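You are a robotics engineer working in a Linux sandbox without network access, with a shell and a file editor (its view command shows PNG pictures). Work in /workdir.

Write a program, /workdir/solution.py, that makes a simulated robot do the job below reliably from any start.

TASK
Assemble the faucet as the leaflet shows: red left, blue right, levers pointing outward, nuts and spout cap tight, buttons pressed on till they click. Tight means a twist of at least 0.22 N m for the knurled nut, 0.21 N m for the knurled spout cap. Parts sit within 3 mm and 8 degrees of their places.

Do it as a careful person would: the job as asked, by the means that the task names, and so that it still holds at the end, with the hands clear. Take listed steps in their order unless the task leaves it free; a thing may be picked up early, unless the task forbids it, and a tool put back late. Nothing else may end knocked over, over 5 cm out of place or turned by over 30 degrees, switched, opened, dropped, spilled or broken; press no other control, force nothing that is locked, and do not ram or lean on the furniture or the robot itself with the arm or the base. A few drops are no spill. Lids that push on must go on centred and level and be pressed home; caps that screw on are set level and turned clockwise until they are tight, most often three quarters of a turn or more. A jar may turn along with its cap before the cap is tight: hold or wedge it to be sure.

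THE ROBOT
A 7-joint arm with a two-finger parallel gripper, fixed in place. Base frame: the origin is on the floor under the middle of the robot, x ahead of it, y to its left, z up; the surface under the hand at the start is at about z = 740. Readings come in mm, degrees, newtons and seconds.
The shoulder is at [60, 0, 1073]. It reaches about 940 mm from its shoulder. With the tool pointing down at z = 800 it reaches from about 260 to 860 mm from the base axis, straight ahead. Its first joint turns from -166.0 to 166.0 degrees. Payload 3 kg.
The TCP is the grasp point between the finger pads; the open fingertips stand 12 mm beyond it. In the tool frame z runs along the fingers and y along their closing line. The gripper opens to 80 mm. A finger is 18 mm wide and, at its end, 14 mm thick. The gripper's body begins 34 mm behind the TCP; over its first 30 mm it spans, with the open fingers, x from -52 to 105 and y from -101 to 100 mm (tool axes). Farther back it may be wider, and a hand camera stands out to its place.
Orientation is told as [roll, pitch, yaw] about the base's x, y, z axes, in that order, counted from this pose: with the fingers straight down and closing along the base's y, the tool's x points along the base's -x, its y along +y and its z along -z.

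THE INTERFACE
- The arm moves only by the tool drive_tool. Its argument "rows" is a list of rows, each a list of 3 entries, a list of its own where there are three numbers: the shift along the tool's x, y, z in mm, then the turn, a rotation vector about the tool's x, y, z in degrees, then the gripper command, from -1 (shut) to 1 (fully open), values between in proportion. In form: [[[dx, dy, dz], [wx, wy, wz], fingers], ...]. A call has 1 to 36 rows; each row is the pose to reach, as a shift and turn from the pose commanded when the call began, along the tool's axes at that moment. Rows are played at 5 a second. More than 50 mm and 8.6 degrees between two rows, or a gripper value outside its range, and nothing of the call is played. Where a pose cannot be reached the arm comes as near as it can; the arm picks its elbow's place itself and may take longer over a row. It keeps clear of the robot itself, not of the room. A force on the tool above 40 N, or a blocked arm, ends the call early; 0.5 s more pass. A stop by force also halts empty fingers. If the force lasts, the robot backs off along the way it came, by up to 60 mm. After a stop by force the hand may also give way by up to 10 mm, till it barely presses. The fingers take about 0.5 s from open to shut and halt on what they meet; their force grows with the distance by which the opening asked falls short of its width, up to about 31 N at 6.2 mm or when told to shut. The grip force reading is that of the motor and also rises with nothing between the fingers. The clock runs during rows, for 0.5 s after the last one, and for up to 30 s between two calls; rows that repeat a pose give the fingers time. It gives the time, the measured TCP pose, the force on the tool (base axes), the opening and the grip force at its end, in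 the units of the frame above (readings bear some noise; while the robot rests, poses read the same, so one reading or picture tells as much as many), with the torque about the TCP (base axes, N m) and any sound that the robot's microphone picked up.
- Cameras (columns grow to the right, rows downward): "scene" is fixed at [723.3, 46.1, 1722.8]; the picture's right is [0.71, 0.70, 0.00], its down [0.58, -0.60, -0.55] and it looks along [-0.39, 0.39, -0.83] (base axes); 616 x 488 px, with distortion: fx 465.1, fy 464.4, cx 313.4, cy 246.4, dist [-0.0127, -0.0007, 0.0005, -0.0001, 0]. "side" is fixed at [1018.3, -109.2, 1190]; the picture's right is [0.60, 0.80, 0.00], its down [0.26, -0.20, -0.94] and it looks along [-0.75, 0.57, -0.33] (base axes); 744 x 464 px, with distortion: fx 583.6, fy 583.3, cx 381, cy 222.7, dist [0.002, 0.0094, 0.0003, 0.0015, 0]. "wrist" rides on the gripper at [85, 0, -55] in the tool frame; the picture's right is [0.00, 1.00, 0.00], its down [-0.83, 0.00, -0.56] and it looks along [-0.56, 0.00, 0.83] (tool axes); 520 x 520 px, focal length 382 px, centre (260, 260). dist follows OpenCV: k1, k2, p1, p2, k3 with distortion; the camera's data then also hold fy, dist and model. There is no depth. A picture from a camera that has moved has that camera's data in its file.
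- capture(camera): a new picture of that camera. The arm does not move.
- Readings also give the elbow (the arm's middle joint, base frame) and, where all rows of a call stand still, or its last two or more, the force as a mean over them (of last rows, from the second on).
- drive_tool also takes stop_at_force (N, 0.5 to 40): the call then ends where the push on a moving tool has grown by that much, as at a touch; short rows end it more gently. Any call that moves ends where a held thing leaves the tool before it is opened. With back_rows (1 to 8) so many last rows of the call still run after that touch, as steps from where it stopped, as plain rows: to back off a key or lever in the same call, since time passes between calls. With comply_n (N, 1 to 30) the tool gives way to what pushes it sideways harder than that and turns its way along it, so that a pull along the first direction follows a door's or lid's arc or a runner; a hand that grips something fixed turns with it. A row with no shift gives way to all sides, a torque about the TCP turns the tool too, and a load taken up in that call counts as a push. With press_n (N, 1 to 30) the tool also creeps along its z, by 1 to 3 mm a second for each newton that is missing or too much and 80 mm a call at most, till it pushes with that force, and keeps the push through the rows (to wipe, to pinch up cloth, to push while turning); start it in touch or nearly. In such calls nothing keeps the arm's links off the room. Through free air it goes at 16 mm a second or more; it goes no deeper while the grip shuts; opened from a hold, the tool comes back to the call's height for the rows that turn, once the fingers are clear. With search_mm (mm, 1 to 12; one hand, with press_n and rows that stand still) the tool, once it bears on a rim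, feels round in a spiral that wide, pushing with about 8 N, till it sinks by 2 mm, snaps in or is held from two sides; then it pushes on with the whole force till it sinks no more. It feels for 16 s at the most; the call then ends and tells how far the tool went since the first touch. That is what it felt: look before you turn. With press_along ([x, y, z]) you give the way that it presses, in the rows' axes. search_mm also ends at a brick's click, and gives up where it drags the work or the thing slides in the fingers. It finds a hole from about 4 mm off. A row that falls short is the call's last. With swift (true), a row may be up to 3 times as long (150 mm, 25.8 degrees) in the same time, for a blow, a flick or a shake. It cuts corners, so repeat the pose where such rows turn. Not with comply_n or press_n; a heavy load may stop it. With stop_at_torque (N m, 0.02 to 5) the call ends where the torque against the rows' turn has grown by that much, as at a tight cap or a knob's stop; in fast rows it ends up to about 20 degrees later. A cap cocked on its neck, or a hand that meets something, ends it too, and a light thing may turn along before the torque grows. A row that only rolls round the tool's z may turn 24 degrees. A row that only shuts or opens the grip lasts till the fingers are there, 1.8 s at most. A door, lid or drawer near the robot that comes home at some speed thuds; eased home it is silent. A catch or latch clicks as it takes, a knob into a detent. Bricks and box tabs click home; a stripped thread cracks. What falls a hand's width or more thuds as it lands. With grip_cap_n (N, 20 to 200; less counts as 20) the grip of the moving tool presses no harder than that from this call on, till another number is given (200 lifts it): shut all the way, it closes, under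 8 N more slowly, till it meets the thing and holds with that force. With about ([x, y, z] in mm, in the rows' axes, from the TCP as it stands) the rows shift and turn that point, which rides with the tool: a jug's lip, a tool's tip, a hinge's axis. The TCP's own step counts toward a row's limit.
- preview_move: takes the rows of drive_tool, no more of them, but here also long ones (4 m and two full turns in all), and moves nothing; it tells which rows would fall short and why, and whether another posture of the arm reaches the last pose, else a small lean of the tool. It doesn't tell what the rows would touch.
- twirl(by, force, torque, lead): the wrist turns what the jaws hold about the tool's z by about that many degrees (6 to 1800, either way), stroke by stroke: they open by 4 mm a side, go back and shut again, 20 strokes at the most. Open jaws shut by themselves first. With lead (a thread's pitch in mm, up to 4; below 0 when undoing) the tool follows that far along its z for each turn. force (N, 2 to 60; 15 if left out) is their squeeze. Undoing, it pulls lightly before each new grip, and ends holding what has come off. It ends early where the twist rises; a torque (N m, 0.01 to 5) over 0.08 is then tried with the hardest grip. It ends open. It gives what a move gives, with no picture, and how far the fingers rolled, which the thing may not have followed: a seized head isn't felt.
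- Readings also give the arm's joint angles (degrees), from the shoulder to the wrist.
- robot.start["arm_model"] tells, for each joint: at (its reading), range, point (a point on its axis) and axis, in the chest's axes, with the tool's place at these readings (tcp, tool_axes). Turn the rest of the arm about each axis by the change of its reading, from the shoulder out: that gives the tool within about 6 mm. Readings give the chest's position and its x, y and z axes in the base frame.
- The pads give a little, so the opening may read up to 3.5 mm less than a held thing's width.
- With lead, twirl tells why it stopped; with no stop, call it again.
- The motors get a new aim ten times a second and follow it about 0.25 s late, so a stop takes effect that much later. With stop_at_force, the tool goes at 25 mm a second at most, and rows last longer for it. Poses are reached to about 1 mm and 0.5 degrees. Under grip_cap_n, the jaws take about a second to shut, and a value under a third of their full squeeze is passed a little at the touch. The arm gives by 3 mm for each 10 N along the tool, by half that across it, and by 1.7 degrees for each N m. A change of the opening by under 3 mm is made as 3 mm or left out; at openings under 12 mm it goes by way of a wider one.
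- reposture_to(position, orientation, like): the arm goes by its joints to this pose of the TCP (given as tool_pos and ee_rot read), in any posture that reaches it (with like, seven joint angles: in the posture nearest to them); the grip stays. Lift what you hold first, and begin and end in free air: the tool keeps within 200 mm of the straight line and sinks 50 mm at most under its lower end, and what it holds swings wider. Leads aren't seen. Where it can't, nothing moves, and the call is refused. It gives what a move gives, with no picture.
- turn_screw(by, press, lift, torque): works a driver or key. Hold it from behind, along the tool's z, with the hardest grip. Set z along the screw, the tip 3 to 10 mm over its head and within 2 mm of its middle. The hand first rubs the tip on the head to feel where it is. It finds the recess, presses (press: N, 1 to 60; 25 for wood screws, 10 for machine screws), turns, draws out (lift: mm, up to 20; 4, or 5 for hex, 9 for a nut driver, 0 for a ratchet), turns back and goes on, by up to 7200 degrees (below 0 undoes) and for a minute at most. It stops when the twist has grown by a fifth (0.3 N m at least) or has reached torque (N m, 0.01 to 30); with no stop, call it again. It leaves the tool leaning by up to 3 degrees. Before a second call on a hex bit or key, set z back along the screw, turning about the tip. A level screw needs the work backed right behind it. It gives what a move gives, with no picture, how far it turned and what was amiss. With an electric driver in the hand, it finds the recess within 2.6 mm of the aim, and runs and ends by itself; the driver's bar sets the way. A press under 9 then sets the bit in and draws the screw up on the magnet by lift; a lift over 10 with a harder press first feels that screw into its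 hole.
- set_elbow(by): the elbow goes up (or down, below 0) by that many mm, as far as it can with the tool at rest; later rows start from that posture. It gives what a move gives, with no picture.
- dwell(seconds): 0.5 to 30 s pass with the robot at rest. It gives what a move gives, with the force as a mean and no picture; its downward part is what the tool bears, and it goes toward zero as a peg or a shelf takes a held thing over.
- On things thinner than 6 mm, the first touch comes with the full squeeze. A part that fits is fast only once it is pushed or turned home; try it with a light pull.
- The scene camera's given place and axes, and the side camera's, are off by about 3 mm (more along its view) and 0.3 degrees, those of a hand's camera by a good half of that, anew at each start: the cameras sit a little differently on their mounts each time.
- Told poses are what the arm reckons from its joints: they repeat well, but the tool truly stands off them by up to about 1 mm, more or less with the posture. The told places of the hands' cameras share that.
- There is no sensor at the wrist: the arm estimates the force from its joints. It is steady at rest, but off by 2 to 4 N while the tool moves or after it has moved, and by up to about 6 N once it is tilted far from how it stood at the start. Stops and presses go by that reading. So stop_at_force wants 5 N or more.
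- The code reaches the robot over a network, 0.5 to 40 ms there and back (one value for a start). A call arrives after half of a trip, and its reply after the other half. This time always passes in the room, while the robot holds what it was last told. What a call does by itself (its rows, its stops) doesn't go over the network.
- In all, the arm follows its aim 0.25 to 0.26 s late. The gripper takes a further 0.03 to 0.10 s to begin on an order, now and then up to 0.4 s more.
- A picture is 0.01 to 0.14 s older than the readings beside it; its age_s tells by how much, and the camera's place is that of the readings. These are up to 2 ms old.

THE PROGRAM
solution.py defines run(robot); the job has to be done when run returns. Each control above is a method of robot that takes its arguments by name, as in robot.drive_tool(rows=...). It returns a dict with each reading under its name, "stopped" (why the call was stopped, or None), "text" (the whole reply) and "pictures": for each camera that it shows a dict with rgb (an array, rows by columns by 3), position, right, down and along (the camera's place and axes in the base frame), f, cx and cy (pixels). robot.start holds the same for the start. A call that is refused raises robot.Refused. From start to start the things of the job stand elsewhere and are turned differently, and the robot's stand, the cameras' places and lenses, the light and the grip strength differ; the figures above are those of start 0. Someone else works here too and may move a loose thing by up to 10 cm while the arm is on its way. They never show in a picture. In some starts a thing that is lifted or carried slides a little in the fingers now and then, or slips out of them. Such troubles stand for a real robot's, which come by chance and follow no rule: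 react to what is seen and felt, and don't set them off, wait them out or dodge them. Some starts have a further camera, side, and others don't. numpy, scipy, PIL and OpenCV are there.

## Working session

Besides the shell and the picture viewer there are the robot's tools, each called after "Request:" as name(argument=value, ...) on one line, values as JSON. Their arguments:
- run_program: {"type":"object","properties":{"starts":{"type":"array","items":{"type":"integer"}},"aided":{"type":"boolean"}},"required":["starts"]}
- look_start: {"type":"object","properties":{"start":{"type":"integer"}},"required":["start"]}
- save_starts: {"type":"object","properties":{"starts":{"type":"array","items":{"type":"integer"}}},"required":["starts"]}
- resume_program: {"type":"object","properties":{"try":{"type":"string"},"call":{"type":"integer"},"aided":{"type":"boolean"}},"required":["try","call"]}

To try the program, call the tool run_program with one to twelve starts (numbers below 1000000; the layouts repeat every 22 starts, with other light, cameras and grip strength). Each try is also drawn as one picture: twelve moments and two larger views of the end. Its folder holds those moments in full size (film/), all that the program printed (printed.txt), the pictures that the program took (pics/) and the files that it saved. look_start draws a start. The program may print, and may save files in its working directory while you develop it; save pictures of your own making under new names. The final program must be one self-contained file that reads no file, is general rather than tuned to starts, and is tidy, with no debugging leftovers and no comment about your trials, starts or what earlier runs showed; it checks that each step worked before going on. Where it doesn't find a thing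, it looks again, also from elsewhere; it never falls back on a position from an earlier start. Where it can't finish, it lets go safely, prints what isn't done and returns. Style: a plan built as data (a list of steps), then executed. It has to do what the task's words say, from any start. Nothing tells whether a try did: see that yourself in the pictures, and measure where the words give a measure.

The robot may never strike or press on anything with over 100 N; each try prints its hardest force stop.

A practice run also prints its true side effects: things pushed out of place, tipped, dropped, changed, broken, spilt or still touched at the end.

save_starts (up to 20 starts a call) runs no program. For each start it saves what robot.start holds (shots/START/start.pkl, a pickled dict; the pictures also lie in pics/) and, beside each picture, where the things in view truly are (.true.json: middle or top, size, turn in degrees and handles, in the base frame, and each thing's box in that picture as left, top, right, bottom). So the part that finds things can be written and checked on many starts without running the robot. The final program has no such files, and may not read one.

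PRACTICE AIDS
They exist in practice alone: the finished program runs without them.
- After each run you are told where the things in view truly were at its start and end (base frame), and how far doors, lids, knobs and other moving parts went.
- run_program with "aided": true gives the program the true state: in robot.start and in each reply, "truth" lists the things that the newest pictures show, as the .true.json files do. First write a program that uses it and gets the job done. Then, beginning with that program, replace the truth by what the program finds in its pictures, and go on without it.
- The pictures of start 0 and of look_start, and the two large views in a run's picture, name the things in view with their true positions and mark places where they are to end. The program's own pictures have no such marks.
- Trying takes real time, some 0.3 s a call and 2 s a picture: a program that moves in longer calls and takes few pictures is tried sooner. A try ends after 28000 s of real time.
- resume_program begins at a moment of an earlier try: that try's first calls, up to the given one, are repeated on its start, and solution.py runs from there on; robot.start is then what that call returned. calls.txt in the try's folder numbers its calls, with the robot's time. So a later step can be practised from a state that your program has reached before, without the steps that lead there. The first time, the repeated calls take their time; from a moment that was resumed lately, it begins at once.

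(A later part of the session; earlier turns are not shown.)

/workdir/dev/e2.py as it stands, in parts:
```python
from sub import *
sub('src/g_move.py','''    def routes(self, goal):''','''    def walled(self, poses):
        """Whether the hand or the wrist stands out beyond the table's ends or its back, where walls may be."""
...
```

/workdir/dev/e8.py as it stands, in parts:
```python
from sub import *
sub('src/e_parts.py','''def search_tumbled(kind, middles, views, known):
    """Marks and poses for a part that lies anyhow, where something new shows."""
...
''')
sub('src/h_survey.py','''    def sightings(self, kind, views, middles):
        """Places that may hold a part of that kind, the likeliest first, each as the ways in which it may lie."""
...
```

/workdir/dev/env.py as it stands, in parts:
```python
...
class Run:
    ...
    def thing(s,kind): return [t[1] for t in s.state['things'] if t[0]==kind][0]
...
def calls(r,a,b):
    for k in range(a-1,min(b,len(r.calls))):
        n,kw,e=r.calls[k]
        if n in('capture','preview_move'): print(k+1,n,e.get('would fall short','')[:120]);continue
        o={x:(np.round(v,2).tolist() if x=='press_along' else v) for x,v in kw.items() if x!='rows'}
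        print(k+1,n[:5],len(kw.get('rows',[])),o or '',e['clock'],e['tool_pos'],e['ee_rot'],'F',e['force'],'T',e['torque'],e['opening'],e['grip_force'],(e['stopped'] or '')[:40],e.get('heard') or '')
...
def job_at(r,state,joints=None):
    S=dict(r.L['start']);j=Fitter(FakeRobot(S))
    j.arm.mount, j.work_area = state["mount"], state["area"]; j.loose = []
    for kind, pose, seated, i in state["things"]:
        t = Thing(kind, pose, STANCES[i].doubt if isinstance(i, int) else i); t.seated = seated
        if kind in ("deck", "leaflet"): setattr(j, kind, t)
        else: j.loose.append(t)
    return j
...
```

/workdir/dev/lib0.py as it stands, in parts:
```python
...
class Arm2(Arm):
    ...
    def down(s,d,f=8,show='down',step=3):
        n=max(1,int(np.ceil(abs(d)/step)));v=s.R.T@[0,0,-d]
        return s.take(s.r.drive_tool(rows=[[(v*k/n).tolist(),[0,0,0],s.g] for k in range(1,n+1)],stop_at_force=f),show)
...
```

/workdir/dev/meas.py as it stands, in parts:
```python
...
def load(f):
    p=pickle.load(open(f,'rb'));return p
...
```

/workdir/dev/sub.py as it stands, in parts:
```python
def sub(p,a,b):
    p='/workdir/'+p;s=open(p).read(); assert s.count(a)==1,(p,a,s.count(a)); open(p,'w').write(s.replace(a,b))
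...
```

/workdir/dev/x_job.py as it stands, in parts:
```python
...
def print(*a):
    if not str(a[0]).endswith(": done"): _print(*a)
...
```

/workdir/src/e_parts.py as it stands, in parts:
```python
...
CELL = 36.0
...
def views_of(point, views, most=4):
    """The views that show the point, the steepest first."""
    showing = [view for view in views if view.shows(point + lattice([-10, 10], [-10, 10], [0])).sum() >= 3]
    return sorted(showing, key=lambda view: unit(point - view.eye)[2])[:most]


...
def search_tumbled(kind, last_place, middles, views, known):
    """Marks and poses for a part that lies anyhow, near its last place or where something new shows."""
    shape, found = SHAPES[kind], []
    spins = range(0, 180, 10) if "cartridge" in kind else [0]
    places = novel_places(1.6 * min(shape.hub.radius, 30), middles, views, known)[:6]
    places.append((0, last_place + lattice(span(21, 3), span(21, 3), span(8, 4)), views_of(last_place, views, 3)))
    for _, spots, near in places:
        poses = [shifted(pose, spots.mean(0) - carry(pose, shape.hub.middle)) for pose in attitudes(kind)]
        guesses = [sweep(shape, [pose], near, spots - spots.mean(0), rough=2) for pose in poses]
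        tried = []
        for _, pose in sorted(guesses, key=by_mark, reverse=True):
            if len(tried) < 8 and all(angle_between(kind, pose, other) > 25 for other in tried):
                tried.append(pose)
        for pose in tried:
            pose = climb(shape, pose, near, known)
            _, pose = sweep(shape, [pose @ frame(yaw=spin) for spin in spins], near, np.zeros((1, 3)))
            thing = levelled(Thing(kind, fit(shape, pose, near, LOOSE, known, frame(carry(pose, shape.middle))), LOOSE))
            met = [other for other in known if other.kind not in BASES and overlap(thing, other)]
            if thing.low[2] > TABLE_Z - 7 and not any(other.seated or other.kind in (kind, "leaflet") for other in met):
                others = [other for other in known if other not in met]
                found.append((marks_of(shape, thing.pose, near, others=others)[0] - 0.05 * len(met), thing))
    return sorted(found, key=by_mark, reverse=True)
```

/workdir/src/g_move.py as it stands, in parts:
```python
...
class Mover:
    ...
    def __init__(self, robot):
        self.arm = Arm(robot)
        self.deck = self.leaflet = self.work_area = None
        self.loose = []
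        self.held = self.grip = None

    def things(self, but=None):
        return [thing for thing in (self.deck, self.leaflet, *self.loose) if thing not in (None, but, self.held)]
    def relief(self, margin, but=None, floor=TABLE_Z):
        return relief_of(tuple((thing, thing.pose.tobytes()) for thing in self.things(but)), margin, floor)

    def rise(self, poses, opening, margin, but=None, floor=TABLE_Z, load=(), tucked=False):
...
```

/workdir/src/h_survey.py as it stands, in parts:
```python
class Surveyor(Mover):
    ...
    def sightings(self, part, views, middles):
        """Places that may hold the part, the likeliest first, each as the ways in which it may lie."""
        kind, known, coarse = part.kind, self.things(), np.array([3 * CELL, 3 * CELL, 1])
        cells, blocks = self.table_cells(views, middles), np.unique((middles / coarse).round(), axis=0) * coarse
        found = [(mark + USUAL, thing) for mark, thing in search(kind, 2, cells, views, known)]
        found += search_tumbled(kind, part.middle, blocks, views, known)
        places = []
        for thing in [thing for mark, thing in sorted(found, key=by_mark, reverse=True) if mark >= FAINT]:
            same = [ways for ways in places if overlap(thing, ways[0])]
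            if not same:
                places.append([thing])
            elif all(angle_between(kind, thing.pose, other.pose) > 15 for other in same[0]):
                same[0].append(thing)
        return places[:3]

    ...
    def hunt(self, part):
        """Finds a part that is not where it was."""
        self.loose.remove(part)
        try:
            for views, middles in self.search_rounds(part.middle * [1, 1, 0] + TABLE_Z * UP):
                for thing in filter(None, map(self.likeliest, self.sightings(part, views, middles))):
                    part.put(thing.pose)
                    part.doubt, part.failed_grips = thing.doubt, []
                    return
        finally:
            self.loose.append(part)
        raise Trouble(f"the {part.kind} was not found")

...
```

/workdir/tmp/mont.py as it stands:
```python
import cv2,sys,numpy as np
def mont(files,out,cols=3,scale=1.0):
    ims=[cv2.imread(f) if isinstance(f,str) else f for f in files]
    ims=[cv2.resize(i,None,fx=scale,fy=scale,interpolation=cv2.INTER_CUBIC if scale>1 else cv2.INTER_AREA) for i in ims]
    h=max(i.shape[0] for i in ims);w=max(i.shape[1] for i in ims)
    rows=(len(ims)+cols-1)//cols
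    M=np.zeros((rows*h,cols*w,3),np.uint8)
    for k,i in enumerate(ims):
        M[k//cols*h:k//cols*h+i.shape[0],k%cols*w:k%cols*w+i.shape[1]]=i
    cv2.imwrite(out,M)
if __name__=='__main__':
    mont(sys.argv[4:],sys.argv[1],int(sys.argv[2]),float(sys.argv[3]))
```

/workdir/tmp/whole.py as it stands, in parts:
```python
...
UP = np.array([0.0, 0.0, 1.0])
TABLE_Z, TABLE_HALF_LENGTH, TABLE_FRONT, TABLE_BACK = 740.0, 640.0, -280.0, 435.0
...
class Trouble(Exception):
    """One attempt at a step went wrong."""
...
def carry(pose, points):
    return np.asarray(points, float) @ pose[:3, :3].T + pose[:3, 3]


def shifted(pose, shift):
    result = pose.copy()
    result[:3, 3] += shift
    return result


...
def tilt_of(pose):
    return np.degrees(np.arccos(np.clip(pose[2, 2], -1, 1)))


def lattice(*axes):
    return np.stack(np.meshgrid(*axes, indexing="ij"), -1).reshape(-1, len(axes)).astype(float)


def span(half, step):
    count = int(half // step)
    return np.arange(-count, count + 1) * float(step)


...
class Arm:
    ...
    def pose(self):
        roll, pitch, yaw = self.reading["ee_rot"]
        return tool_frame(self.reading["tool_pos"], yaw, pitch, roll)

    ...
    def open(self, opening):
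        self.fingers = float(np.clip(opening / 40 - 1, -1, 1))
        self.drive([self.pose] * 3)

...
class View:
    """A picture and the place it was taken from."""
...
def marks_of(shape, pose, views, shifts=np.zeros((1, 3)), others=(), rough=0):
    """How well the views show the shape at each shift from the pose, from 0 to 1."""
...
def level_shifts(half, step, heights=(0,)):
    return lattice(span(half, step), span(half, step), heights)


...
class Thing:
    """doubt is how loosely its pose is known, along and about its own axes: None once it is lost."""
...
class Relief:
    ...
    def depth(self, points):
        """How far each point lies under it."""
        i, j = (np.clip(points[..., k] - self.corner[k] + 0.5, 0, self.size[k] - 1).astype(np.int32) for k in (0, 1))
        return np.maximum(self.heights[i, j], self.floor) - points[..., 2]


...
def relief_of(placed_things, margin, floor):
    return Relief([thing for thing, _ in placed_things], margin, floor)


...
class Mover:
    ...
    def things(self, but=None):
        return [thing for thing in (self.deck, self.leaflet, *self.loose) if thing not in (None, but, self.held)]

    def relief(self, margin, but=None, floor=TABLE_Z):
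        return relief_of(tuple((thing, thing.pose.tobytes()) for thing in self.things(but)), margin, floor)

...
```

```bash
cd /workdir; cat src/k_job*; cat dev/tail.py dev/env.py dev/x_job.py dev/x_resume.py dev/build.py dev/sub.py
```

```text
# ------------------------------------------------------------------------------------- the job

# A part's place in the deck's frame: x, y and yaw; the heights of its underside where it comes onto
# what carries it, where it rests, and where it ends once it is fastened; how far it is guided well
# enough to slide down by itself; and how it is fastened.
Step = namedtuple("Step", "name kind x y yaw entry rest home drop fasten")
LEFT, RIGHT = -VALVE_X, VALVE_X
PLAN = [
    Step("left base ring", "ring", LEFT, 0, 0, 26, 0, 0, 6, None),
    Step("middle base ring", "ring", 0, 0, 0, 68, 0, 0, 25, None),
    Step("right base ring", "ring", RIGHT, 0, 0, 26, 0, 0, 6, None),
    Step("red cartridge", "red cartridge", LEFT, 0, 90, 26, 2, 2, 4, None),
    Step("blue cartridge", "blue cartridge", RIGHT, 0, 90, 26, 2, 2, 4, None),
    Step("left nut", "nut", LEFT, 0, 0, 82, 20, 16, 25, "wind"),
    Step("right nut", "nut", RIGHT, 0, 0, 82, 20, 16, 25, "wind"),
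    Step("left bell cover", "bell", LEFT, 0, 0, 82, 9, 9, 25, None),
    Step("right bell cover", "bell", RIGHT, 0, 0, 82, 9, 9, 25, None),
    Step("left lever", "lever", LEFT, 0, 180, 82, 56, 56, 6, None),
    Step("right lever", "lever", RIGHT, 0, 0, 82, 56, 56, 6, None),
    Step("red button", "red button", LEFT, 0, 0, 82, 76, 74.5, 0.5, "press"),
    Step("blue button", "blue button", RIGHT, 0, 0, 82, 76, 74.5, 0.5, "press"),
    Step("spout", "spout", 0, 0, -90, 68, 9, 9, 25, None),
    Step("spout cap", "cap", 0, 0, 0, 68, 61, 55, 0.5, "twirl"),
    Step("lift rod", "rod", 0, 35, 0, 50, -21, -21, 17, None),
]
ATTEMPTS = 8
EASY = 4.5
NUT_TRAVEL, TIGHT, DEGREES_PER_NM = 1100, 0.5, 1.7
CLEAR_HEIGHT = TABLE_Z + 300


class Fitter(Handler):
    """Carries out the steps of the plan."""

    def seat(self, step, height):
        return self.deck.pose @ frame((step.x, step.y, height), step.yaw)

    def carry_out(self, step):
        part = self.choose(step.kind, self.seat(step, step.home)[:3, 3])
        for _ in range(ATTEMPTS):
            try:
                if not (part.seated or part.doubt):
                    self.find_on_seat(part, step)
                if not part.seated:
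                    self.take(part, step)
                    self.insert(part, step)
                if step.fasten:
                    getattr(self, step.fasten)(part, step)
                self.confirm(part, step)
                return
            except Trouble as trouble:
                print(f"{step.name}: {trouble}")
                self.recover()
        raise Trouble(f"{ATTEMPTS} attempts failed")

    def choose(self, kind, near):
        for again in (False, True):
            if again:
                self.survey()
            parts = [part for part in self.loose if part.kind == kind and not part.seated]
            if parts:
                return min(parts, key=lambda part: np.linalg.norm(part.middle - near))
        raise Trouble(f"no {kind} was found")

    def recover(self):
        """Leaves the hand empty and in the clear."""
        arm, part = self.arm, self.held
        if part:
            try:
                self.feel_load()
                self.rise_to(arm.pose[2, 3] + 25)
                self.set_aside()
            except Trouble:
                part.put(self.held_pose())
                arm.open(self.grip.opening)
            self.held = part.doubt = None
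        self.rise_to(arm.pose[2, 3] + 40)

    def staging(self, part, seats, drop):
        """Grips and goals for putting the part where, and as, it can be taken for its seat; and its doubt there."""
        best = np.inf, [], [], None
        for rank, (rests, doubt) in enumerate(rests_of(part.kind)):
            if best[0] > 3 + 5 * rank:
                poses = self.resting_poses(part, rests)
                goals = [pose for pose in poses if doubt and any(
                    grip.cost < EASY - 1 for grip in self.grips_for(Thing(part.kind, pose), seats, drop))] or poses
                grips = self.grips_for(part, goals, 2.0, makeshift=True)
                if grips and grips[0].cost + 5 * rank < best[0]:
                    best = grips[0].cost + 5 * rank, grips, goals, doubt
        return best[1:]

    def take(self, part, step):
        """Picks the part up for its seat. Where no grip serves for both, it is first put elsewhere."""
        seats, drop = [self.seat(step, step.rest)], step.drop
        for _ in range(4):
            views = self.inspect(part)
            grips = self.grips_for(part, seats, drop)
            if self.pick(part, views, [grip for grip in grips if grip.cost < EASY]):
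                return
            moves, goals, doubt = self.staging(part, seats, drop)
            if grips and (not moves or moves[0].cost > grips[0].cost - 1) and self.pick(part, views, grips):
                return
            if not self.pick(part, views, moves):
                break
            self.put_down(goals, doubt)
        raise Trouble(f"there is no way to take the {part.kind}")

    def insert(self, part, step):
        self.arm.heard = ""
        release = self.bring([self.seat(step, step.rest)], self.seat(step, step.entry)[2, 3], step.drop)
        short = self.lower(release)
        if short > 2.5 and part.kind == "rod":
            short = self.probe(release, self.seat(step, step.entry)[2, 3] - self.held_pose(release)[2, 3])
        elif short > 2.5:
            self.arm.push(8, search_mm=4)
            short = self.lower(release) if self.arm.pose[2, 3] > release[2, 3] + 2.5 else 0
        if short > min(10, step.entry - step.rest - 2):
            raise Trouble(f"the {part.kind} sticks {short:.0f} mm above its seat")
        self.let_go()
        part.put(self.seat(step, step.rest))
        part.seated, part.doubt = short <= 2.5, None
        if not (part.seated or self.find_on_seat(part, step, GLIMPSED) and part.seated):
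            raise Trouble(f"the {part.kind} has not gone down onto its seat")

    def probe(self, release, depth):
        """Tries spots round the hole one by one, since dragging its tip would swing the rod in the fingers."""
        heading = unit(np.cross(release[:3, 1], UP))
        for ahead, aside in ((-3, 0), (3, 0), (0, -2.5), (0, 2.5), (-6, 0), (6, 0), (-9, 0), (9, 0)):
            aim = shifted(release, ahead * heading + aside * release[:3, 1])
            self.rise_to(release[2, 3] + depth + 6)
            self.arm.settle(shifted(aim, (depth + 6) * UP))
            short = self.lower(aim)
            if short <= 2.5:
                self.arm.follow([release], step=2, stop_at_force=7)
                break
        return short

    def confirm(self, part, step):
        """Looks whether the part is where it belongs. One that was felt to come fast need not show clearly."""
        home = self.seat(step, step.home)
        if self.find_on_seat(part, step, GLIMPSED):
            if not part.seated or part.pose[2, 3] - home[2, 3] > 2.8:
                raise Trouble(f"the {part.kind} is askew or stands too high")
        elif not step.fasten:
            part.seated, part.doubt = False, None
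            raise Trouble(f"the {part.kind} is not on its seat")
        part.put(home)

    def find_on_seat(self, part, step, least=CLEAR):
        """Whether the part shows on what is to carry it. If so it is noted whether it is down on its seat."""
        shape, home, others = part.shape, self.seat(step, step.home), self.things(part)
        if np.linalg.norm((part.pose - home)[:2, 3]) > 60:
            return False
        turning = keyed(part.kind)
        poses = [pose for height in np.arange(step.home - 1, step.entry + 3)
                 for pose in yawed(self.seat(step, height), span(3 * turning, 3))]
        target, views = carry(home, [0, 0, shape.corners[:, 2].max() - 5]), []
        for slant, turns in ((38, span(179, 15)), (30, span(30, 15)), (30, 180 + span(30, 15))):
            views += self.look(target, 145, slants=(slant - 4, slant + 7), liked=slant,
                               yaws=bearing(self.deck.pose[:3, 0]) + turns, but=part)
            _, pose = sweep(shape, poses, views, level_shifts(0.8, 0.8), others, rough=0)
            pose = fit(shape, pose, views, (0.15, 0.15, 1.5, 1, 1, 2 * turning), others)
            mark, (shift, turn) = marks_of(shape, pose, views, others=others)[0], difference(home, pose)
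            if mark >= CLEAR and shift[2] < 2 and np.linalg.norm(turn) < 4:
                break
        if mark < (least if shift[2] < 2.8 else max(least, LIKELY)):
            return False
        part.put(pose)
        part.seated = shift[2] < step.rest - step.home + 2.8 and np.linalg.norm(turn) < 6
        part.doubt = (1, 1, 2, 2, 2, 4 * turning)
        return True

    def feel_seated(self, part, opening):
        if abs(self.arm.opening - opening) > 5:
            part.seated, part.doubt = False, None
            self.arm.open(opening + 10)
            raise Trouble(f"the fingers do not feel the {part.kind} on its seat")

    def stand_over(self, point, opening, part):
        """Brings the hand, fingers down, to 25 mm over the point. Gives its pose at the point."""
        poses = np.array([tool_frame(point, yaw) for yaw in range(0, 360, 15)])
        costs = self.effort(poses, opening, part)[0] + abs(posture_for(self.arm.shoulder, poses).twist + 45) / 100
        poses = [poses[k] for k in np.argsort(costs)[:4] if np.isfinite(costs[k])]
        self.arm.open(opening)
        index = self.go_to_one_of([shifted(pose, 25 * UP) for pose in poses], lambda index: [poses[index]])
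        if index is None:
            raise Trouble(f"the arm cannot reach the {part.kind}")
        return poses[index]

    def press(self, part, step):
        """Presses a button on with the shut fingertips until it clicks."""
        arm = self.arm
        if "snap" not in arm.heard:
            pose = self.stand_over(self.seat(step, step.rest + 12 + FINGER_TIP)[:3, 3], 0, part)
            arm.settle(shifted(pose, 5 * UP))
            arm.follow([shifted(pose, -1.0 * UP)], step=2, stop_at_force=6)
            for force in (12, 20, 28):
                if "snap" not in arm.heard:
                    arm.push(force)
            self.rise_to(arm.pose[2, 3] + 25)
        if "snap" not in arm.heard:
            raise Trouble(f"the {part.kind} did not click")

    def twirl(self, part, step):
        """Screws the cap down from above."""
        arm = self.arm
        pose = self.stand_over(self.seat(step, step.rest + 14.5)[:3, 3], 42, part)
        arm.follow([pose], step=4, stop_at_force=8)
        arm.settle(pose)
        for _ in range(4):
            stop = arm.twirl(by=1500, force=15, torque=0.35, lead=1.5)
            if "torque" in (stop or ""):
                break
        self.feel_seated(part, PINCHES[part.kind][0].width + 15)
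        self.rise_to(arm.pose[2, 3] + 30)
        if "torque" not in (stop or ""):
            raise Trouble("the cap did not come tight")

    def stroke_for(self, part, centre):
        """The longest easy clockwise arc of the leaning hand round the nut."""
        poses = np.array([tool_frame(centre, yaw, 45) for yaw in range(720, 0, -10)])
        costs = self.effort(poses, 54, part)[0]
        jumps = np.abs(np.diff(posture_for(self.arm.shoulder, poses).twist)) > 90
        arcs = [(costs[k:k + length].mean() + 12 / length, k, length) for length in (13, 11, 9, 7, 5, 3)
                for k in range(36) if not jumps[k:k + length - 1].any()]
        return [poses[k:k + length] for cost, k, length in sorted(arcs)[:6] if np.isfinite(cost)]

    def wind(self, part, step):
        """Screws a nut down stroke by stroke, with the hand leaning past the stem."""
        arm = self.arm
        arcs = self.stroke_for(part, self.seat(step, 31)[:3, 3])
        arm.open(54)
        index = self.go_to_one_of([shifted(arc[0], 45 * UP) for arc in arcs], lambda index: arcs[index])
        if index is None:
            raise Trouble("there is no room to turn the nut")
        arc, felt, most = arcs[index], 0.0, max(part.wound, NUT_TRAVEL) + 450
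        arm.follow([arc[0]], step=4, stop_at_force=8)
        arm.settle(arc[0], 0.8)
        for _ in range(60):
            twist = self.stroke(part, arc)
            felt = felt + twist if twist > 0.15 else 0.0
            if felt > TIGHT or part.wound > most:
                break
        self.rise_to(arm.pose[2, 3] + 45)
        if felt <= TIGHT:
            raise Trouble("the nut did not come tight")

    def stroke(self, part, arc):
        """Turns the nut on along the arc and lets go. Tells the twist that leaves the hand as it opens.

        The torque reading drifts as the arm moves, so a stop alone does not mean that the nut is tight."""
        arm = self.arm
        done = int(np.argmin([np.linalg.norm(difference(arm.pose, pose)[1]) for pose in arc]))
        if done >= len(arc) - 2:
            arm.follow(arc[:done][::-1])
            arm.settle(arc[0], 0.8)
            done = 0
        arm.open(0)
        self.feel_seated(part, PINCHES[part.kind][0].width)
        first, nearly = arm.pose, part.wound + 10 * (len(arc) - done) > NUT_TRAVEL - 60
        pushed = arm.follow(arc[done + 1:], turn=3.4 if nearly else 5.1, stop_at_torque=0.3) or nearly
        if pushed:
            arm.follow([turned(arm.pose, -5 * UP, arc[0][:3, 3])], turn=2.5)
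        last, torque = arm.pose, arm.reading["torque"][2]
        arm.open(54)
        part.wound += wrap(tool_angles(first)[0] - tool_angles(last)[0])
        spring = wrap(tool_angles(last)[0] - tool_angles(arm.pose)[0]) / DEGREES_PER_NM
        return (torque - arm.reading["torque"][2] + spring) / 2 if pushed else 0.0
# ======================= development harness =======================
import pickle as _pickle, time as _time, traceback as _tb
np.set_printoptions(suppress=True, precision=2, linewidth=200)
LOG = {"calls": [], "views": [], "notes": []}
def _slim(r): return {k: v for k, v in r.items() if k not in ("pictures",)}
class _Proxy:
    def __init__(s, r): s._r = r; s.start = r.start; s.Refused = r.Refused; LOG["start"] = _slim(r.start)
    def __getattr__(s, n):
        f = getattr(s._r, n)
        def g(**kw):
            t = _time.time()
            if len(LOG['calls']) > 1400: raise RuntimeError('too many calls')
            try: r = f(**kw)
            except s.Refused as x: print(f"   [{len(LOG['calls'])}] {n} REFUSED {str(x)[:200]}"); raise
            e = _slim(r); e["real"] = _time.time() - t
            for cam, p in (r.get("pictures") or {}).items():
                e["pic"] = dict(p, rgb=cv2.imencode(".png", np.asarray(p["rgb"]))[1], cam=cam)
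            LOG["calls"].append((n, kw, e))
            why = str(r.get("stopped") or "")
            dull = ("stop_at_torque" in kw and "torque" in why) or "changed by as much" in why or "rose to the torque" in why or not why
            if not dull or r.get("heard") not in (None, ["snap"], "snap"):
                print(f"   [{len(LOG['calls'])}] {n[:5]}: {why[:60]} heard={r.get('heard')} pos={r.get('tool_pos')} op={r.get('opening')}")
            return r
        return g
_photo = Arm.photograph
def _photograph(self):
    v = _photo(self); v.index = len(LOG["calls"]) - 1
    LOG["views"].append((v.index, v.tool, v.opening)); return v
Arm.photograph = _photograph
def note(*a):
    print(f"[{len(LOG['calls'])}]", *a)
def _state(job):
    return dict(mount=job.arm.mount, area=job.work_area, things=[(t.kind, t.pose, t.seated, t.doubt) for t in (job.deck, job.leaflet, *job.loose) if t])
def _wrap(body):
    def run(robot):
        t = _time.time()
        try: body(_Proxy(robot))
        except Exception: print(_tb.format_exc())
        finally:
            _pickle.dump(LOG, open("log.pkl", "wb"))
            print("real", round(_time.time() - t), "cpu", round(_time.process_time()), "calls", len(LOG["calls"]), "pics", len(LOG["views"]), "MB", __import__("resource").getrusage(0).ru_maxrss // 1024)
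    return run
LOG["marks"] = []; LOG["states"] = {}
def _spy(cls, name, tell):
    f = getattr(cls, name)
    def g(self, *a, **k):
        before = tell(self, None, None, *a)
        r = f(self, *a, **k); tell(self, before, r, *a); return r
    setattr(cls, name, g)
def _grasp(self, before, r):
    if before is None: return self.grip.grasp
    now = self.grip.grasp
    d = difference(inverse(before), inverse(now)); rot = inverse(before)[:3, :3]
    LOG["marks"].append(("grasp", len(LOG["calls"]), self.held.kind, before, now, r))
    tcp = carry(inverse(now) @ before, [0, 0, 0])
    if np.linalg.norm(tcp) > 1 or np.linalg.norm(d[1]) > 1.5: note("  in hand", self.held.kind, tcp.round(1), (rot @ d[1]).round(1))
_spy(Handler, "check_grasp", _grasp)
def _rec(self, before, r, part, views):
    if before is None: return part.pose
    m = marks_of(part.shape, part.pose, views, others=self.things(part))[0]; d = part.pose[:3, 3] - before[:3, 3]
    LOG["marks"].append(("recognise", len(LOG["calls"]), part.kind, before, part.pose, m))
    if m < 0.4 or np.linalg.norm(d) > 3: note("  saw", part.kind, round(m, 2), d.round(1))
_spy(Surveyor, "recognise", _rec)
def _seat(self, before, r, part, step, *_):
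    if before is None: return 1
    home = self.seat(step, step.home); d = difference(home, part.pose)
    LOG["marks"].append(("seat", len(LOG["calls"]), part.kind, home, part.pose, r, _state(self)))
    if r and (d[0][2] > 2 or np.linalg.norm(d[1]) > 4): note("  seat", part.kind, d[0].round(1), d[1].round(1))
_spy(Fitter, "find_on_seat", _seat)
def _pick(self, before, r, part, views, grips):
    if before is None:
        LOG["marks"].append(("pick", len(LOG["calls"]), part.kind, [tuple(g) for g in grips], _state(self))); return 1
_spy(Handler, "pick", _pick)
def _hunt(self, before, r, part):
    if before is None: return part.pose
    note("  hunted", part.kind, (part.pose[:3, 3] - before[:3, 3]).round(), "tilt", tilt_of(part.pose).round())
_spy(Surveyor, "hunt", _hunt)
def _load(j, state):
    j.arm.mount, j.work_area = state["mount"], state["area"]; j.loose = []
    for kind, pose, seated, i in state["things"]:
        t = Thing(kind, pose, STANCES[i].doubt if isinstance(i, int) else i); t.seated = seated
        if kind in ("deck", "leaflet"): setattr(j, kind, t)
        else: j.loose.append(t)

def _wind(self, before, r, part, step):
    if before is None: return 1
    note("  wound", round(part.wound), TW); TW.clear()
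_spy(Fitter, "wind", _wind)
TW = []
def _stroke(self, before, r, part, arc):
    if before is None: return 1
    if abs(r) > 0.1: TW.append(round(float(r), 2))
_spy(Fitter, "stroke", _stroke)
import glob,sys,pickle,json,time
sys.path.insert(0,'/workdir/tmp');sys.path.insert(0,'/workdir/dev')
from mont import mont
def source():
    parts=[open(f).read().strip('\n') for f in sorted(glob.glob('/workdir/src/*.py'))]
    return '\n\n\n'.join(parts)+'\n'
open('/workdir/tmp/whole.py','w').write(source())
exec(compile(source(),'/workdir/tmp/whole.py','exec'))
np.set_printoptions(suppress=True,precision=2,linewidth=200)
def oldview(run,name,mount):
    p=pickle.load(open(f'/workdir/runs/{run}_start0/{name}.pkl','rb'))
    T=np.eye(4);T[:3,:3]=p['R'];T[:3,3]=p['tool_pos']
    return View(p,T,mount,p.get('opening',80))
def overlay(view,items,centre=None,half=70,size=350,others=()):
    uv0=view.project(centre) if centre is not None else np.array([260,260.])
    s=size/(2*half)
    M=np.array([[s,0,size/2-s*uv0[0]],[0,s,size/2-s*uv0[1]]])
    im=cv2.warpAffine((255*(view.rgb[...,::-1]/255.)**0.75).astype(np.uint8),M,(size,size),flags=cv2.INTER_CUBIC)
    for shape,pose in items:
        sk=shape.sketch(pose,view,7*view.pixel_size(pose[:3,3])/s,others)
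        for u in view.project(sk.points)@M[:,:2].T+M[:,2]:
            if abs(u).max()<5000: cv2.circle(im,(int(u[0]*16),int(u[1]*16)),12,(0,255,0),-1,cv2.LINE_AA,4)
    return im
def angles(p): return Rotation.from_matrix(p[:3,:3]).as_euler('ZYX',degrees=True)
class Run:
    def __init__(s,name):
        s.dir=sorted(glob.glob(f'/workdir/runs/{name}'))[-1]
        s.L=pickle.load(open(s.dir+'/log.pkl','rb'));s.calls=s.L['calls'];s.cache={}
        s.state=s.L.get('state');s.mount=s.state['mount'] if s.state else CAMERA_MOUNT
        s.start=int(s.dir.split('start')[-1])
    def view(s,k,mount=None):
        i,tool,op=s.L['views'][k];p=dict(s.calls[i][2]['pic']);p['rgb']=cv2.imdecode(p['rgb'],1)
        v=View(p,tool,s.mount if mount is None else mount,op);v.index=i;v.truth=s.calls[i][2].get('truth');return v
    def at(s,call):
        ks=[k for k,v in enumerate(s.L['views']) if v[0]<call];return s.view(ks[-1])
    def thing(s,kind): return [t[1] for t in s.state['things'] if t[0]==kind][0]
def bgr(v): return v.rgb[...,::-1].copy()
def rpose(e): r,p,y=e['ee_rot'];return tool_frame(e['tool_pos'],y,p,r)
def calls(r,a,b):
    for k in range(a-1,min(b,len(r.calls))):
        n,kw,e=r.calls[k]
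        if n in('capture','preview_move'): print(k+1,n,e.get('would fall short','')[:120]);continue
        o={x:(np.round(v,2).tolist() if x=='press_along' else v) for x,v in kw.items() if x!='rows'}
        print(k+1,n[:5],len(kw.get('rows',[])),o or '',e['clock'],e['tool_pos'],e['ee_rot'],'F',e['force'],'T',e['torque'],e['opening'],e['grip_force'],(e['stopped'] or '')[:40],e.get('heard') or '')
NAMES={'base ring':'ring','knurled nut':'nut','bell cover':'bell','lever handle':'lever','knurled spout cap':'cap','lift rod':'rod','parts board':'tray'}
def true_pose(o):
    kind=NAMES.get(o['name'],o['name']);c=np.array(o['centre'],float)
    yaw=o['yaw']+(-90 if kind in('spout','red cartridge','blue cartridge') else 0)
    p=frame(yaw=yaw,pitch=o['tilt'] if kind=='spout' else 0)
    if 'cartridge' in kind and o['tilt']>60: p=frame(yaw=o['yaw']-90,pitch=90)@frame(yaw=90)
    return kind,shifted(p,c-carry(p,SHAPES[kind].middle))
class FakeRobot:
    def __init__(s,start): s.start=start
def offline(layout):
    from truth import things as truths
    S=pickle.load(open(f'/workdir/shots/{layout}/start.pkl','rb'));j=Fitter(FakeRobot(S));v=View(S['pictures']['scene'])
    import os
    f=f'/workdir/tmp/deck{layout}.pkl'
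    if not os.path.exists(f):
        d=deck_guesses(v)[0][1];pickle.dump((d,find_leaflet(d,[v])[1]),open(f,'wb'))
    d,l=pickle.load(open(f,'rb'));j.deck=Thing('deck',d);j.leaflet=Thing('leaflet',l)
    j.loose=[Thing(*true_pose(o)) for o in truths(layout) if NAMES.get(o['name'],o['name']) in PINCHES]
    rod=[o for o in truths(layout) if o['name']=='lift rod'][0]
    tray=Thing('tray',frame((*rod['centre'][:2],740),rod['yaw']));j.loose.append(tray)
    j.work_area=cv2.convexHull(np.array([t.middle[:2] for t in j.things()],np.float32))
    for t in j.loose: t.doubt=(2,2,0.5,1.5,1.5,0) if t.kind=="rod" else [s for s in STANCES if s.kind==t.kind][int(tilt_of(t.pose)>60)].doubt
    return j
def job_at(r,state,joints=None):
    S=dict(r.L['start']);j=Fitter(FakeRobot(S))
    j.arm.mount, j.work_area = state["mount"], state["area"]; j.loose = []
    for kind, pose, seated, i in state["things"]:
        t = Thing(kind, pose, STANCES[i].doubt if isinstance(i, int) else i); t.seated = seated
        if kind in ("deck", "leaflet"): setattr(j, kind, t)
        else: j.loose.append(t)
    return j
def state_of(r,name): return [v[1] for v in r.L['states'].values() if v[0]==name][0]
def _stock(self, before, r):
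    if before is None: return 1
    LOG["state"] = _state(self); LOG["survey"] = len(LOG["views"])
    if self.missing(): note("missing", self.missing())
_spy(Surveyor, "take_stock", _stock)
def _step(self, before, r, step):
    if before is None:
        LOG["states"][len(LOG["calls"])] = (step.name, _state(self)); return 1
    if step is PLAN[-1]: note("ALL DONE")
_spy(Fitter, "carry_out", _step)
_print = print
def print(*a):
    if not str(a[0]).endswith(": done"): _print(*a)
run = _wrap(run)
def body(robot):
    name, call, lost, *count = open('/workdir/tmp/resume.txt').read().split()
    old = _pickle.load(open(f'/workdir/runs/{name}/log.pkl', 'rb'))
    robot.start.setdefault('arm_model', old['start']['arm_model'])
    key = max(k for k in old['states'] if k <= int(call)); first, state = old['states'][key]; del old
    j = Fitter(robot); _load(j, state); LOG['state'] = state
    steps = PLAN[[s.name for s in PLAN].index(first):]
    j.rise_to(j.arm.pose[2, 3] + 60)
    if lost != '-':
        part = j.choose(steps[0].kind, j.seat(steps[0], 0)[:3, 3]); part.doubt = None
        part.put(shifted(part.pose, (j.arm.pose[:3, 3] - part.middle) * [1, 1, 0]))
    for step in steps[:int(count[0]) if count else None]:
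        j.carry_out(step); note(step.name)
run = _wrap(body)
import glob,sys
parts=[open(f).read().strip('\n') for f in sorted(glob.glob('/workdir/src/*.py'))]
for f in sys.argv[1:]: parts.append(open(f'/workdir/dev/{f}.py').read().strip('\n'))
open('/workdir/solution.py','w').write('\n\n\n'.join(parts)+'\n')
def sub(p,a,b):
    p='/workdir/'+p;s=open(p).read(); assert s.count(a)==1,(p,a,s.count(a)); open(p,'w').write(s.replace(a,b))
def cut(p,a,b,new):
    p='/workdir/'+p;s=open(p).read(); assert s.count(a)==1,(p,a,s.count(a)); i=s.index(a);j=s.index(b,i) if b else len(s); open(p,'w').write(s[:i]+new+s[j:])
```

```bash
cd /workdir; ls runs | tail -14; cat runs/027_start70/printed.txt | head -60; cat tmp/resume.txt; cat dev/t_rod.py; cat dev/q.py
```

```text
023_start32
023_start35
023_start38
023_start39
024_start35
025_start66
025_start68
025_start70
025_start71
025_start74
025_start76
025_start78
026_start70
027_start70
[35]   saw rod 0.13 [0. 0. 0.]
[43]   saw rod 0.0 [0. 0. 0.]
[96]   saw rod 0.0 [0. 0. 0.]
[105]   saw rod 0.04 [0. 0. 0.]
[105]   saw rod 0.0 [0. 0. 0.]
[105]   saw rod 0.0 [0. 0. 0.]
[150]   saw rod 0.07 [0. 0. 0.]
[159]   saw rod 0.07 [0. 0. 0.]
[169]   saw rod 0.0 [0. 0. 0.]
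lift rod: the rod was not found
[200]   saw rod 0.01 [0. 0. 0.]
[254]   saw rod 0.0 [0. 0. 0.]
[262]   saw rod 0.33 [0. 0. 0.]
[270]   saw rod 0.12 [0. 0. 0.]
[315]   saw rod 0.1 [0. 0. 0.]
[323]   saw rod 0.34 [ 7.6 -4.7 -0. ]
[331]   saw rod 0.04 [0. 0. 0.]
lift rod: the rod was not found
[361]   saw rod 0.0 [0. 0. 0.]
[415]   saw rod 0.0 [0. 0. 0.]
[424]   saw rod 0.04 [0. 0. 0.]
[433]   saw rod 0.15 [0. 0. 0.]
[478]   saw rod 0.07 [0. 0. 0.]
[487]   saw rod 0.0 [0. 0. 0.]
[496]   saw rod 0.01 [0. 0. 0.]
lift rod: the rod was not found
lift rod: the arm was stopped on its way: it fell short of its aim
[559]   saw rod 0.0 [0. 0. 0.]
[567]   hunted rod [-27.  23.  66.] tilt 17.0
[588]   in hand rod [ 0. -0. -0.] [0.  8.2 0. ]
[610] lift rod
real 888 cpu 404 calls 610 pics 141 MB 393
025_start70 889 lost
from env import *
P=pickle.load(open('/workdir/tmp/rod70.pkl','rb'))
class R: L=P
j=job_at(R,P['state'])
V={i:(View(dict(p,rgb=cv2.imdecode(p['rgb'],1)),tool,P['state']['mount'],op),o) for i,p,tool,op,o in P['views']}
part=[t for t in j.loose if t.kind=='rod'][0];j.loose.remove(part)
for ids in ((893,897,901),(976,980,984),(1024,1028,1032),(1102,1106,1110)):
    views=[V[i][0] for i in ids];o=V[ids[0]][1];spot=np.array([*o['centre'][:2],740.])+[20,-10,0];t=time.time()
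    known=j.things()
    U=search('rod',2,j.table_cells(views,spot+level_shifts(150,CELL)),views,known)
    F=search_tumbled('rod',carry(j.deck.pose,[0,35,23]),spot+level_shifts(110,3*CELL),views,known)
    def say(F): return [(round(float(m),2),int(np.linalg.norm(th.middle-o['centre'])),int(tilt_of(th.pose))) for m,th in F]
    print(ids,o['tilt'],'U',say(U),'T',say(F[:5]),round(time.time()-t),flush=True)
from env import *
r=Run('027_start70')
ims=[];out=[];last=None
for k in range(len(r.L['views'])):
    v=r.view(k);tr=[o for o in v.truth if o['name']=='lift rod']
    out.append((v.index,dict(v.picture,rgb=cv2.imencode('.png',v.rgb)[1]),v.tool,v.opening,tr[0] if tr else None))
    if not tr: continue
    c=np.array(tr[0]['centre']);s=(c.tolist(),tr[0]['tilt'])
    if s!=last: print(v.index,s)
    last=s
    if v.index<60 or v.index>540:
        im=overlay(v,[],c,110,200);cv2.putText(im,f"{v.index} {tr[0]['tilt']}",(5,20),0,0.6,(0,255,0),2);ims.append(im)
pickle.dump(dict(views=out[:24],state=r.state,start=r.L['start']),open('/workdir/tmp/rod70b.pkl','wb'))
mont(ims[:24],'/workdir/tmp/m.png',8)
for k,(n,kw,e) in enumerate(r.calls):
    if e.get('stopped'): calls(r,k+1,k+1);print(e['stopped'])
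calls(r,497,512)
```

```bash
cd /workdir/dev; cat > q.py <<'E'
from env import *
r=Run('027_start70')
last=None
for k,(n,kw,e) in enumerate(r.calls):
    f=np.linalg.norm(e.get('force',[0,0,0]))
    if e.get('stopped') or f>15: print(k+1,n,e.get('stopped'),e.get('force'),e['tool_pos'],e['ee_rot'])
    tr=[o for o in (e.get('truth') or []) if o['name'] in('lift rod','spout')]
    s=[(o['name'],np.round(o['centre']).tolist(),o['tilt'],o['yaw']) for o in tr]
    if len(s)==2 and s!=last: print(k+1,s); last=s
calls(r,515,535)
print(r.thing('deck'))
E
OMP_NUM_THREADS=1 python3 q.py; cat ../runs/027_start70/calls.txt | sed -n '1,3p'; wc -l ../runs/027_start70/calls.txt
```

```text
1 [('spout', [457.0, 388.0, 853.0], 0, -47.0), ('lift rod', [511.0, 437.0, 855.0], 12, -104.0)]
528 drive_tool None [2.8, -0.2, 20.3] [521.0, 477.8, 907.7] [0.6, -1.1, -164.8]
528 [('spout', [457.0, 388.0, 853.0], 0, -47.0), ('lift rod', [510.0, 437.0, 854.0], 18, -105.0)]
529 [('spout', [457.0, 388.0, 853.0], 0, -47.0), ('lift rod', [510.0, 437.0, 854.0], 17, -105.0)]
531 [('spout', [457.0, 388.0, 853.0], 0, -47.0), ('lift rod', [510.0, 437.0, 855.0], 16, -105.0)]
583 [('spout', [457.0, 388.0, 853.0], 0, -47.0), ('lift rod', [510.0, 437.0, 855.0], 16, -104.0)]
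584 [('spout', [457.0, 388.0, 853.0], 0, -47.0), ('lift rod', [514.0, 435.0, 879.0], 10, -101.0)]
585 [('spout', [457.0, 388.0, 853.0], 0, -47.0), ('lift rod', [514.0, 434.0, 903.0], 8, -100.0)]
586 [('spout', [457.0, 388.0, 853.0], 0, -47.0), ('lift rod', [514.0, 435.0, 933.0], 8, -100.0)]
590 [('spout', [457.0, 388.0, 853.0], 0, -47.0), ('lift rod', [511.0, 438.0, 940.0], 1, 145.0)]
591 [('spout', [457.0, 388.0, 853.0], 0, -47.0), ('lift rod', [510.0, 438.0, 923.0], 1, 122.0)]
594 [('spout', [457.0, 388.0, 853.0], 0, -47.0), ('lift rod', [510.0, 438.0, 913.0], 1, 122.0)]
595 [('spout', [457.0, 388.0, 853.0], 0, -47.0), ('lift rod', [509.0, 439.0, 913.0], 1, 122.0)]
596 [('spout', [457.0, 388.0, 853.0], 0, -47.0), ('lift rod', [509.0, 438.0, 913.0], 2, 121.0)]
597 [('spout', [457.0, 388.0, 853.0], 0, -47.0), ('lift rod', [509.0, 438.0, 912.0], 1, 122.0)]
598 [('spout', [457.0, 388.0, 853.0], 0, -47.0), ('lift rod', [510.0, 438.0, 848.0], 1, 122.0)]
599 [('spout', [457.0, 388.0, 853.0], 0, -47.0), ('lift rod', [509.0, 438.0, 835.0], 1, 122.0)]
600 [('spout', [457.0, 388.0, 853.0], 0, -47.0), ('lift rod', [510.0, 438.0, 835.0], 0, 122.0)]
515 preview_move 
516 drive 18  2364.7 [514.0, 414.9, 1010.1] [0.1, 20.0, 18.4] F [-0.2, 0.6, 0.7] T [-0.13, 0.09, 0.19] 80.0 0.0  
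517 dwell 0 {'seconds': 0.5} 2365.7 [513.9, 414.9, 1010.1] [0.1, 20.0, 18.5] F [-0.2, 0.6, 0.6] T [-0.14, 0.1, 0.19] 80.0 0.0  
518 capture 
519 preview_move 
520 drive 14  2369.1 [507.5, 361.8, 1001.7] [-0.1, 6.3, 73.8] F [0.4, -0.3, 0.2] T [-0.18, 0.01, 0.2] 80.0 0.1  
521 dwell 0 {'seconds': 0.5} 2370.1 [507.5, 361.8, 1001.9] [-0.1, 6.3, 73.7] F [0.3, -0.4, 0.6] T [-0.16, 0.01, 0.2] 80.0 0.0  
522 capture 
523 preview_move 
524 drive 10  2391.5 [502.5, 494.9, 894.8] [0.2, 22.3, 90.1] F [0.7, 1.0, 1.4] T [-0.12, 0.15, 0.2] 80.0 0.0  
525 dwell 0 {'seconds': 0.5} 2392.5 [502.3, 494.8, 894.1] [0.2, 22.3, 90.1] F [0.9, 0.7, 0.5] T [-0.09, 0.2, 0.19] 80.0 0.1  
526 capture 
527 preview_move 
528 drive 22  2397.5 [521.0, 477.8, 907.7] [0.6, -1.1, -164.8] F [2.8, -0.2, 20.3] T [-1.12, 0.03, 0.18] 80.0 0.0  
529 drive 2  2398.4 [518.6, 477.6, 935.1] [-0.2, -1.5, -164.8] F [0.3, 0.4, -0.4] T [-0.01, 0.16, 0.09] 80.0 0.0  
530 preview_move 
531 drive 6  2400.2 [508.0, 437.5, 936.8] [0.0, -0.2, -164.9] F [0.7, -0.3, 0.4] T [-0.16, 0.25, 0.08] 80.0 0.0  
532 dwell 0 {'seconds': 0.5} 2401.2 [508.0, 437.6, 936.7] [0.0, -0.2, -164.9] F [0.8, -0.4, 0.5] T [-0.17, 0.26, 0.09] 80.0 0.0  
533 capture 
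534 preview_move 
535 drive 22  2406.4 [514.7, 437.2, 936.7] [-0.1, 4.6, 78.1] F [-0.4, 0.1, -0.1] T [-0.02, 0.09, -0.08] 80.0 0.1  
[[  0.71   0.71   0.   485.3 ]
 [ -0.71   0.71  -0.   414.32]
 [ -0.     0.     1.   812.32]
 [  0.     0.     0.     1.  ]]
1 2.5 s preview_move
2 6.2 s drive_tool
3 7.2 s dwell
1499 ../runs/027_start70/calls.txt
```

```bash
cd /workdir/dev; cat > q.py <<'E'
from sub import *
sub('src/e_parts.py','''    places.append((0, last_place + lattice(span(21, 3), span(21, 3), span(8, 4)), views_of(last_place, views, 3)))
''','''    places.append((0, last_place + lattice(span(18, 3), span(18, 3), span(24, 4)), views_of(last_place, views, 3)))
''')
sub('src/e_parts.py','''            if thing.low[2] > TABLE_Z - 7 and not any(other.seated or other.kind in (kind, "leaflet") for other in met):
                others = [other for other in known if other not in met]
                found.append((marks_of(shape, thing.pose, near, others=others)[0] - 0.05 * len(met), thing))
''','''            if thing.low[2] > TABLE_Z - 7 and not any(other.kind in (kind, "leaflet") for other in met):
                others = [other for other in known if other.seated or other not in met]
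                found.append((marks_of(shape, thing.pose, near, others=others)[0] - 0.05 * len(met), thing))
''')
E
python3 q.py; cat > t_rod.py <<'E'
from env import *
for f,sets in (('rod70b',((5,9,14),(18,22,26))),('rod70',((893,897,901),(976,980,984),(1102,1106,1110)))):
  P=pickle.load(open(f'/workdir/tmp/{f}.pkl','rb'))
  class R: L=P
  j=job_at(R,P['state'])
  V={i:(View(dict(p,rgb=cv2.imdecode(p['rgb'],1)),tool,P['state']['mount'],op),o) for i,p,tool,op,o in P['views']}
  part=[t for t in j.loose if t.kind=='rod'][0];j.loose.remove(part)
  for ids in sets:
    views=[V[i][0] for i in ids];o=V[ids[0]][1];spot=np.array([*o['centre'][:2],740.])+[20,-10,0];t=time.time()
    known=j.things()
    F=search_tumbled('rod',carry(j.deck.pose,[0,35,23]),spot+level_shifts(110,3*CELL),views,known)
    def say(F): return [(round(float(m),2),int(np.linalg.norm(th.middle-o['centre'])),int(tilt_of(th.pose))) for m,th in F]
    print(ids,o['tilt'],'T',say(F[:7]),round(time.time()-t),flush=True)
E
OMP_NUM_THREADS=1 python3 t_rod.py
```

```text
(5, 9, 14) 12 T [(0.43, 5, 18), (0.3, 35, 159), (0.17, 6, 68), (0.15, 65, 161), (0.14, 60, 14), (0.09, 60, 35), (0.06, 58, 102)] 8
(18, 22, 26) 12 T [(0.5, 3, 16), (0.28, 21, 19), (0.27, 13, 168), (0.27, 35, 25), (0.23, 75, 120), (0.22, 42, 128), (0.2, 7, 85)] 12
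(893, 897, 901) 86 T [(0.68, 1, 86), (0.68, 1, 89), (0.68, 1, 88), (0.67, 1, 88), (0.43, 27, 128), (0.41, 10, 80), (0.4, 10, 80)] 9
(976, 980, 984) 86 T [(0.67, 1, 85), (0.67, 1, 85), (0.22, 166, 87), (0.21, 179, 64), (0.11, 169, 137), (0.03, 158, 166), (0.02, 171, 21)] 16
(1102, 1106, 1110) 21 T [(0.36, 58, 108), (0.34, 44, 154), (0.32, 1, 18), (0.31, 25, 45), (0.31, 28, 28), (0.3, 52, 147), (0.27, 45, 59)] 15
```

```bash
cd /workdir/dev; cat > q.py <<'E'
from sub import *
sub('src/e_parts.py','''            if thing.low[2] > TABLE_Z - 7 and not any(other.kind in (kind, "leaflet") for other in met):
''','''            strayed = np.linalg.norm(thing.middle - last_place) > 45
            if thing.low[2] > TABLE_Z - 7 and not any(other.kind in (kind, "leaflet") or other.seated and strayed
                                                      for other in met):
''')
sub('src/g_move.py','''        self.held = self.grip = None

''','''        self.held = self.grip = self.lost = None

''')
sub('src/g_move.py','''        return relief_of(tuple((thing, thing.pose.tobytes()) for thing in self.things(but)), margin, floor)
''','''        things = self.things(but) + [self.lost] * bool(self.lost)
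        return relief_of(tuple((thing, thing.pose.tobytes()) for thing in things), margin, floor)
''')
sub('src/h_survey.py','''        """Finds a part that is not where it was."""
        self.loose.remove(part)
''','''        """Finds a part that is not where it was. Meanwhile the hand keeps well above its last place."""
        self.loose.remove(part)
        self.lost = Thing(part.kind, shifted(part.pose, 25 * UP))
''')
sub('src/h_survey.py','''        finally:
            self.loose.append(part)
        raise Trouble(f"the {part.kind} was not found")''','''        finally:
            self.loose.append(part)
            self.lost = None
        raise Trouble(f"the {part.kind} was not found")''')
E
python3 q.py; grep -n "relief(0" ../src/*.py; grep -n "self.lost\|part.put(self.held_pose" ../src/*.py
```

```text
../src/h_survey.py:91:        target, views = spot + self.relief(0).depth(spot) * UP, []
../src/j_handle.py:190:        self.lower(self.bring(goals, self.relief(0).depth(below).max(), 2.0))
../src/g_move.py:14:        self.held = self.grip = self.lost = None
../src/g_move.py:20:        things = self.things(but) + [self.lost] * bool(self.lost)
../src/h_survey.py:126:        self.lost = Thing(part.kind, shifted(part.pose, 25 * UP))
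../src/h_survey.py:135:            self.lost = None
../src/k_job.py:74:                part.put(self.held_pose())
```

```bash
cd /workdir/dev; cat > q.py <<'E'
from sub import *
sub('src/h_survey.py','''        """Finds a part that is not where it was. Meanwhile the hand keeps well above its last place."""
        self.loose.remove(part)
        self.lost = Thing(part.kind, shifted(part.pose, 25 * UP))
''','''        """Finds a part that is not where it was. Meanwhile the hand keeps clear of where it may have come down."""
        self.loose.remove(part)
        sunk = self.relief(0).depth(carry(part.pose, part.shape.corners)).max()
        self.lost = Thing(part.kind, shifted(part.pose, min(sunk, 20) * UP))
''')
sub('src/h_survey.py','search_tumbled(kind, part.middle, blocks','search_tumbled(kind, self.lost.middle, blocks')
E
python3 q.py; cd ..; python3 dev/build.py tail x_job
```

```text
(no output)
```

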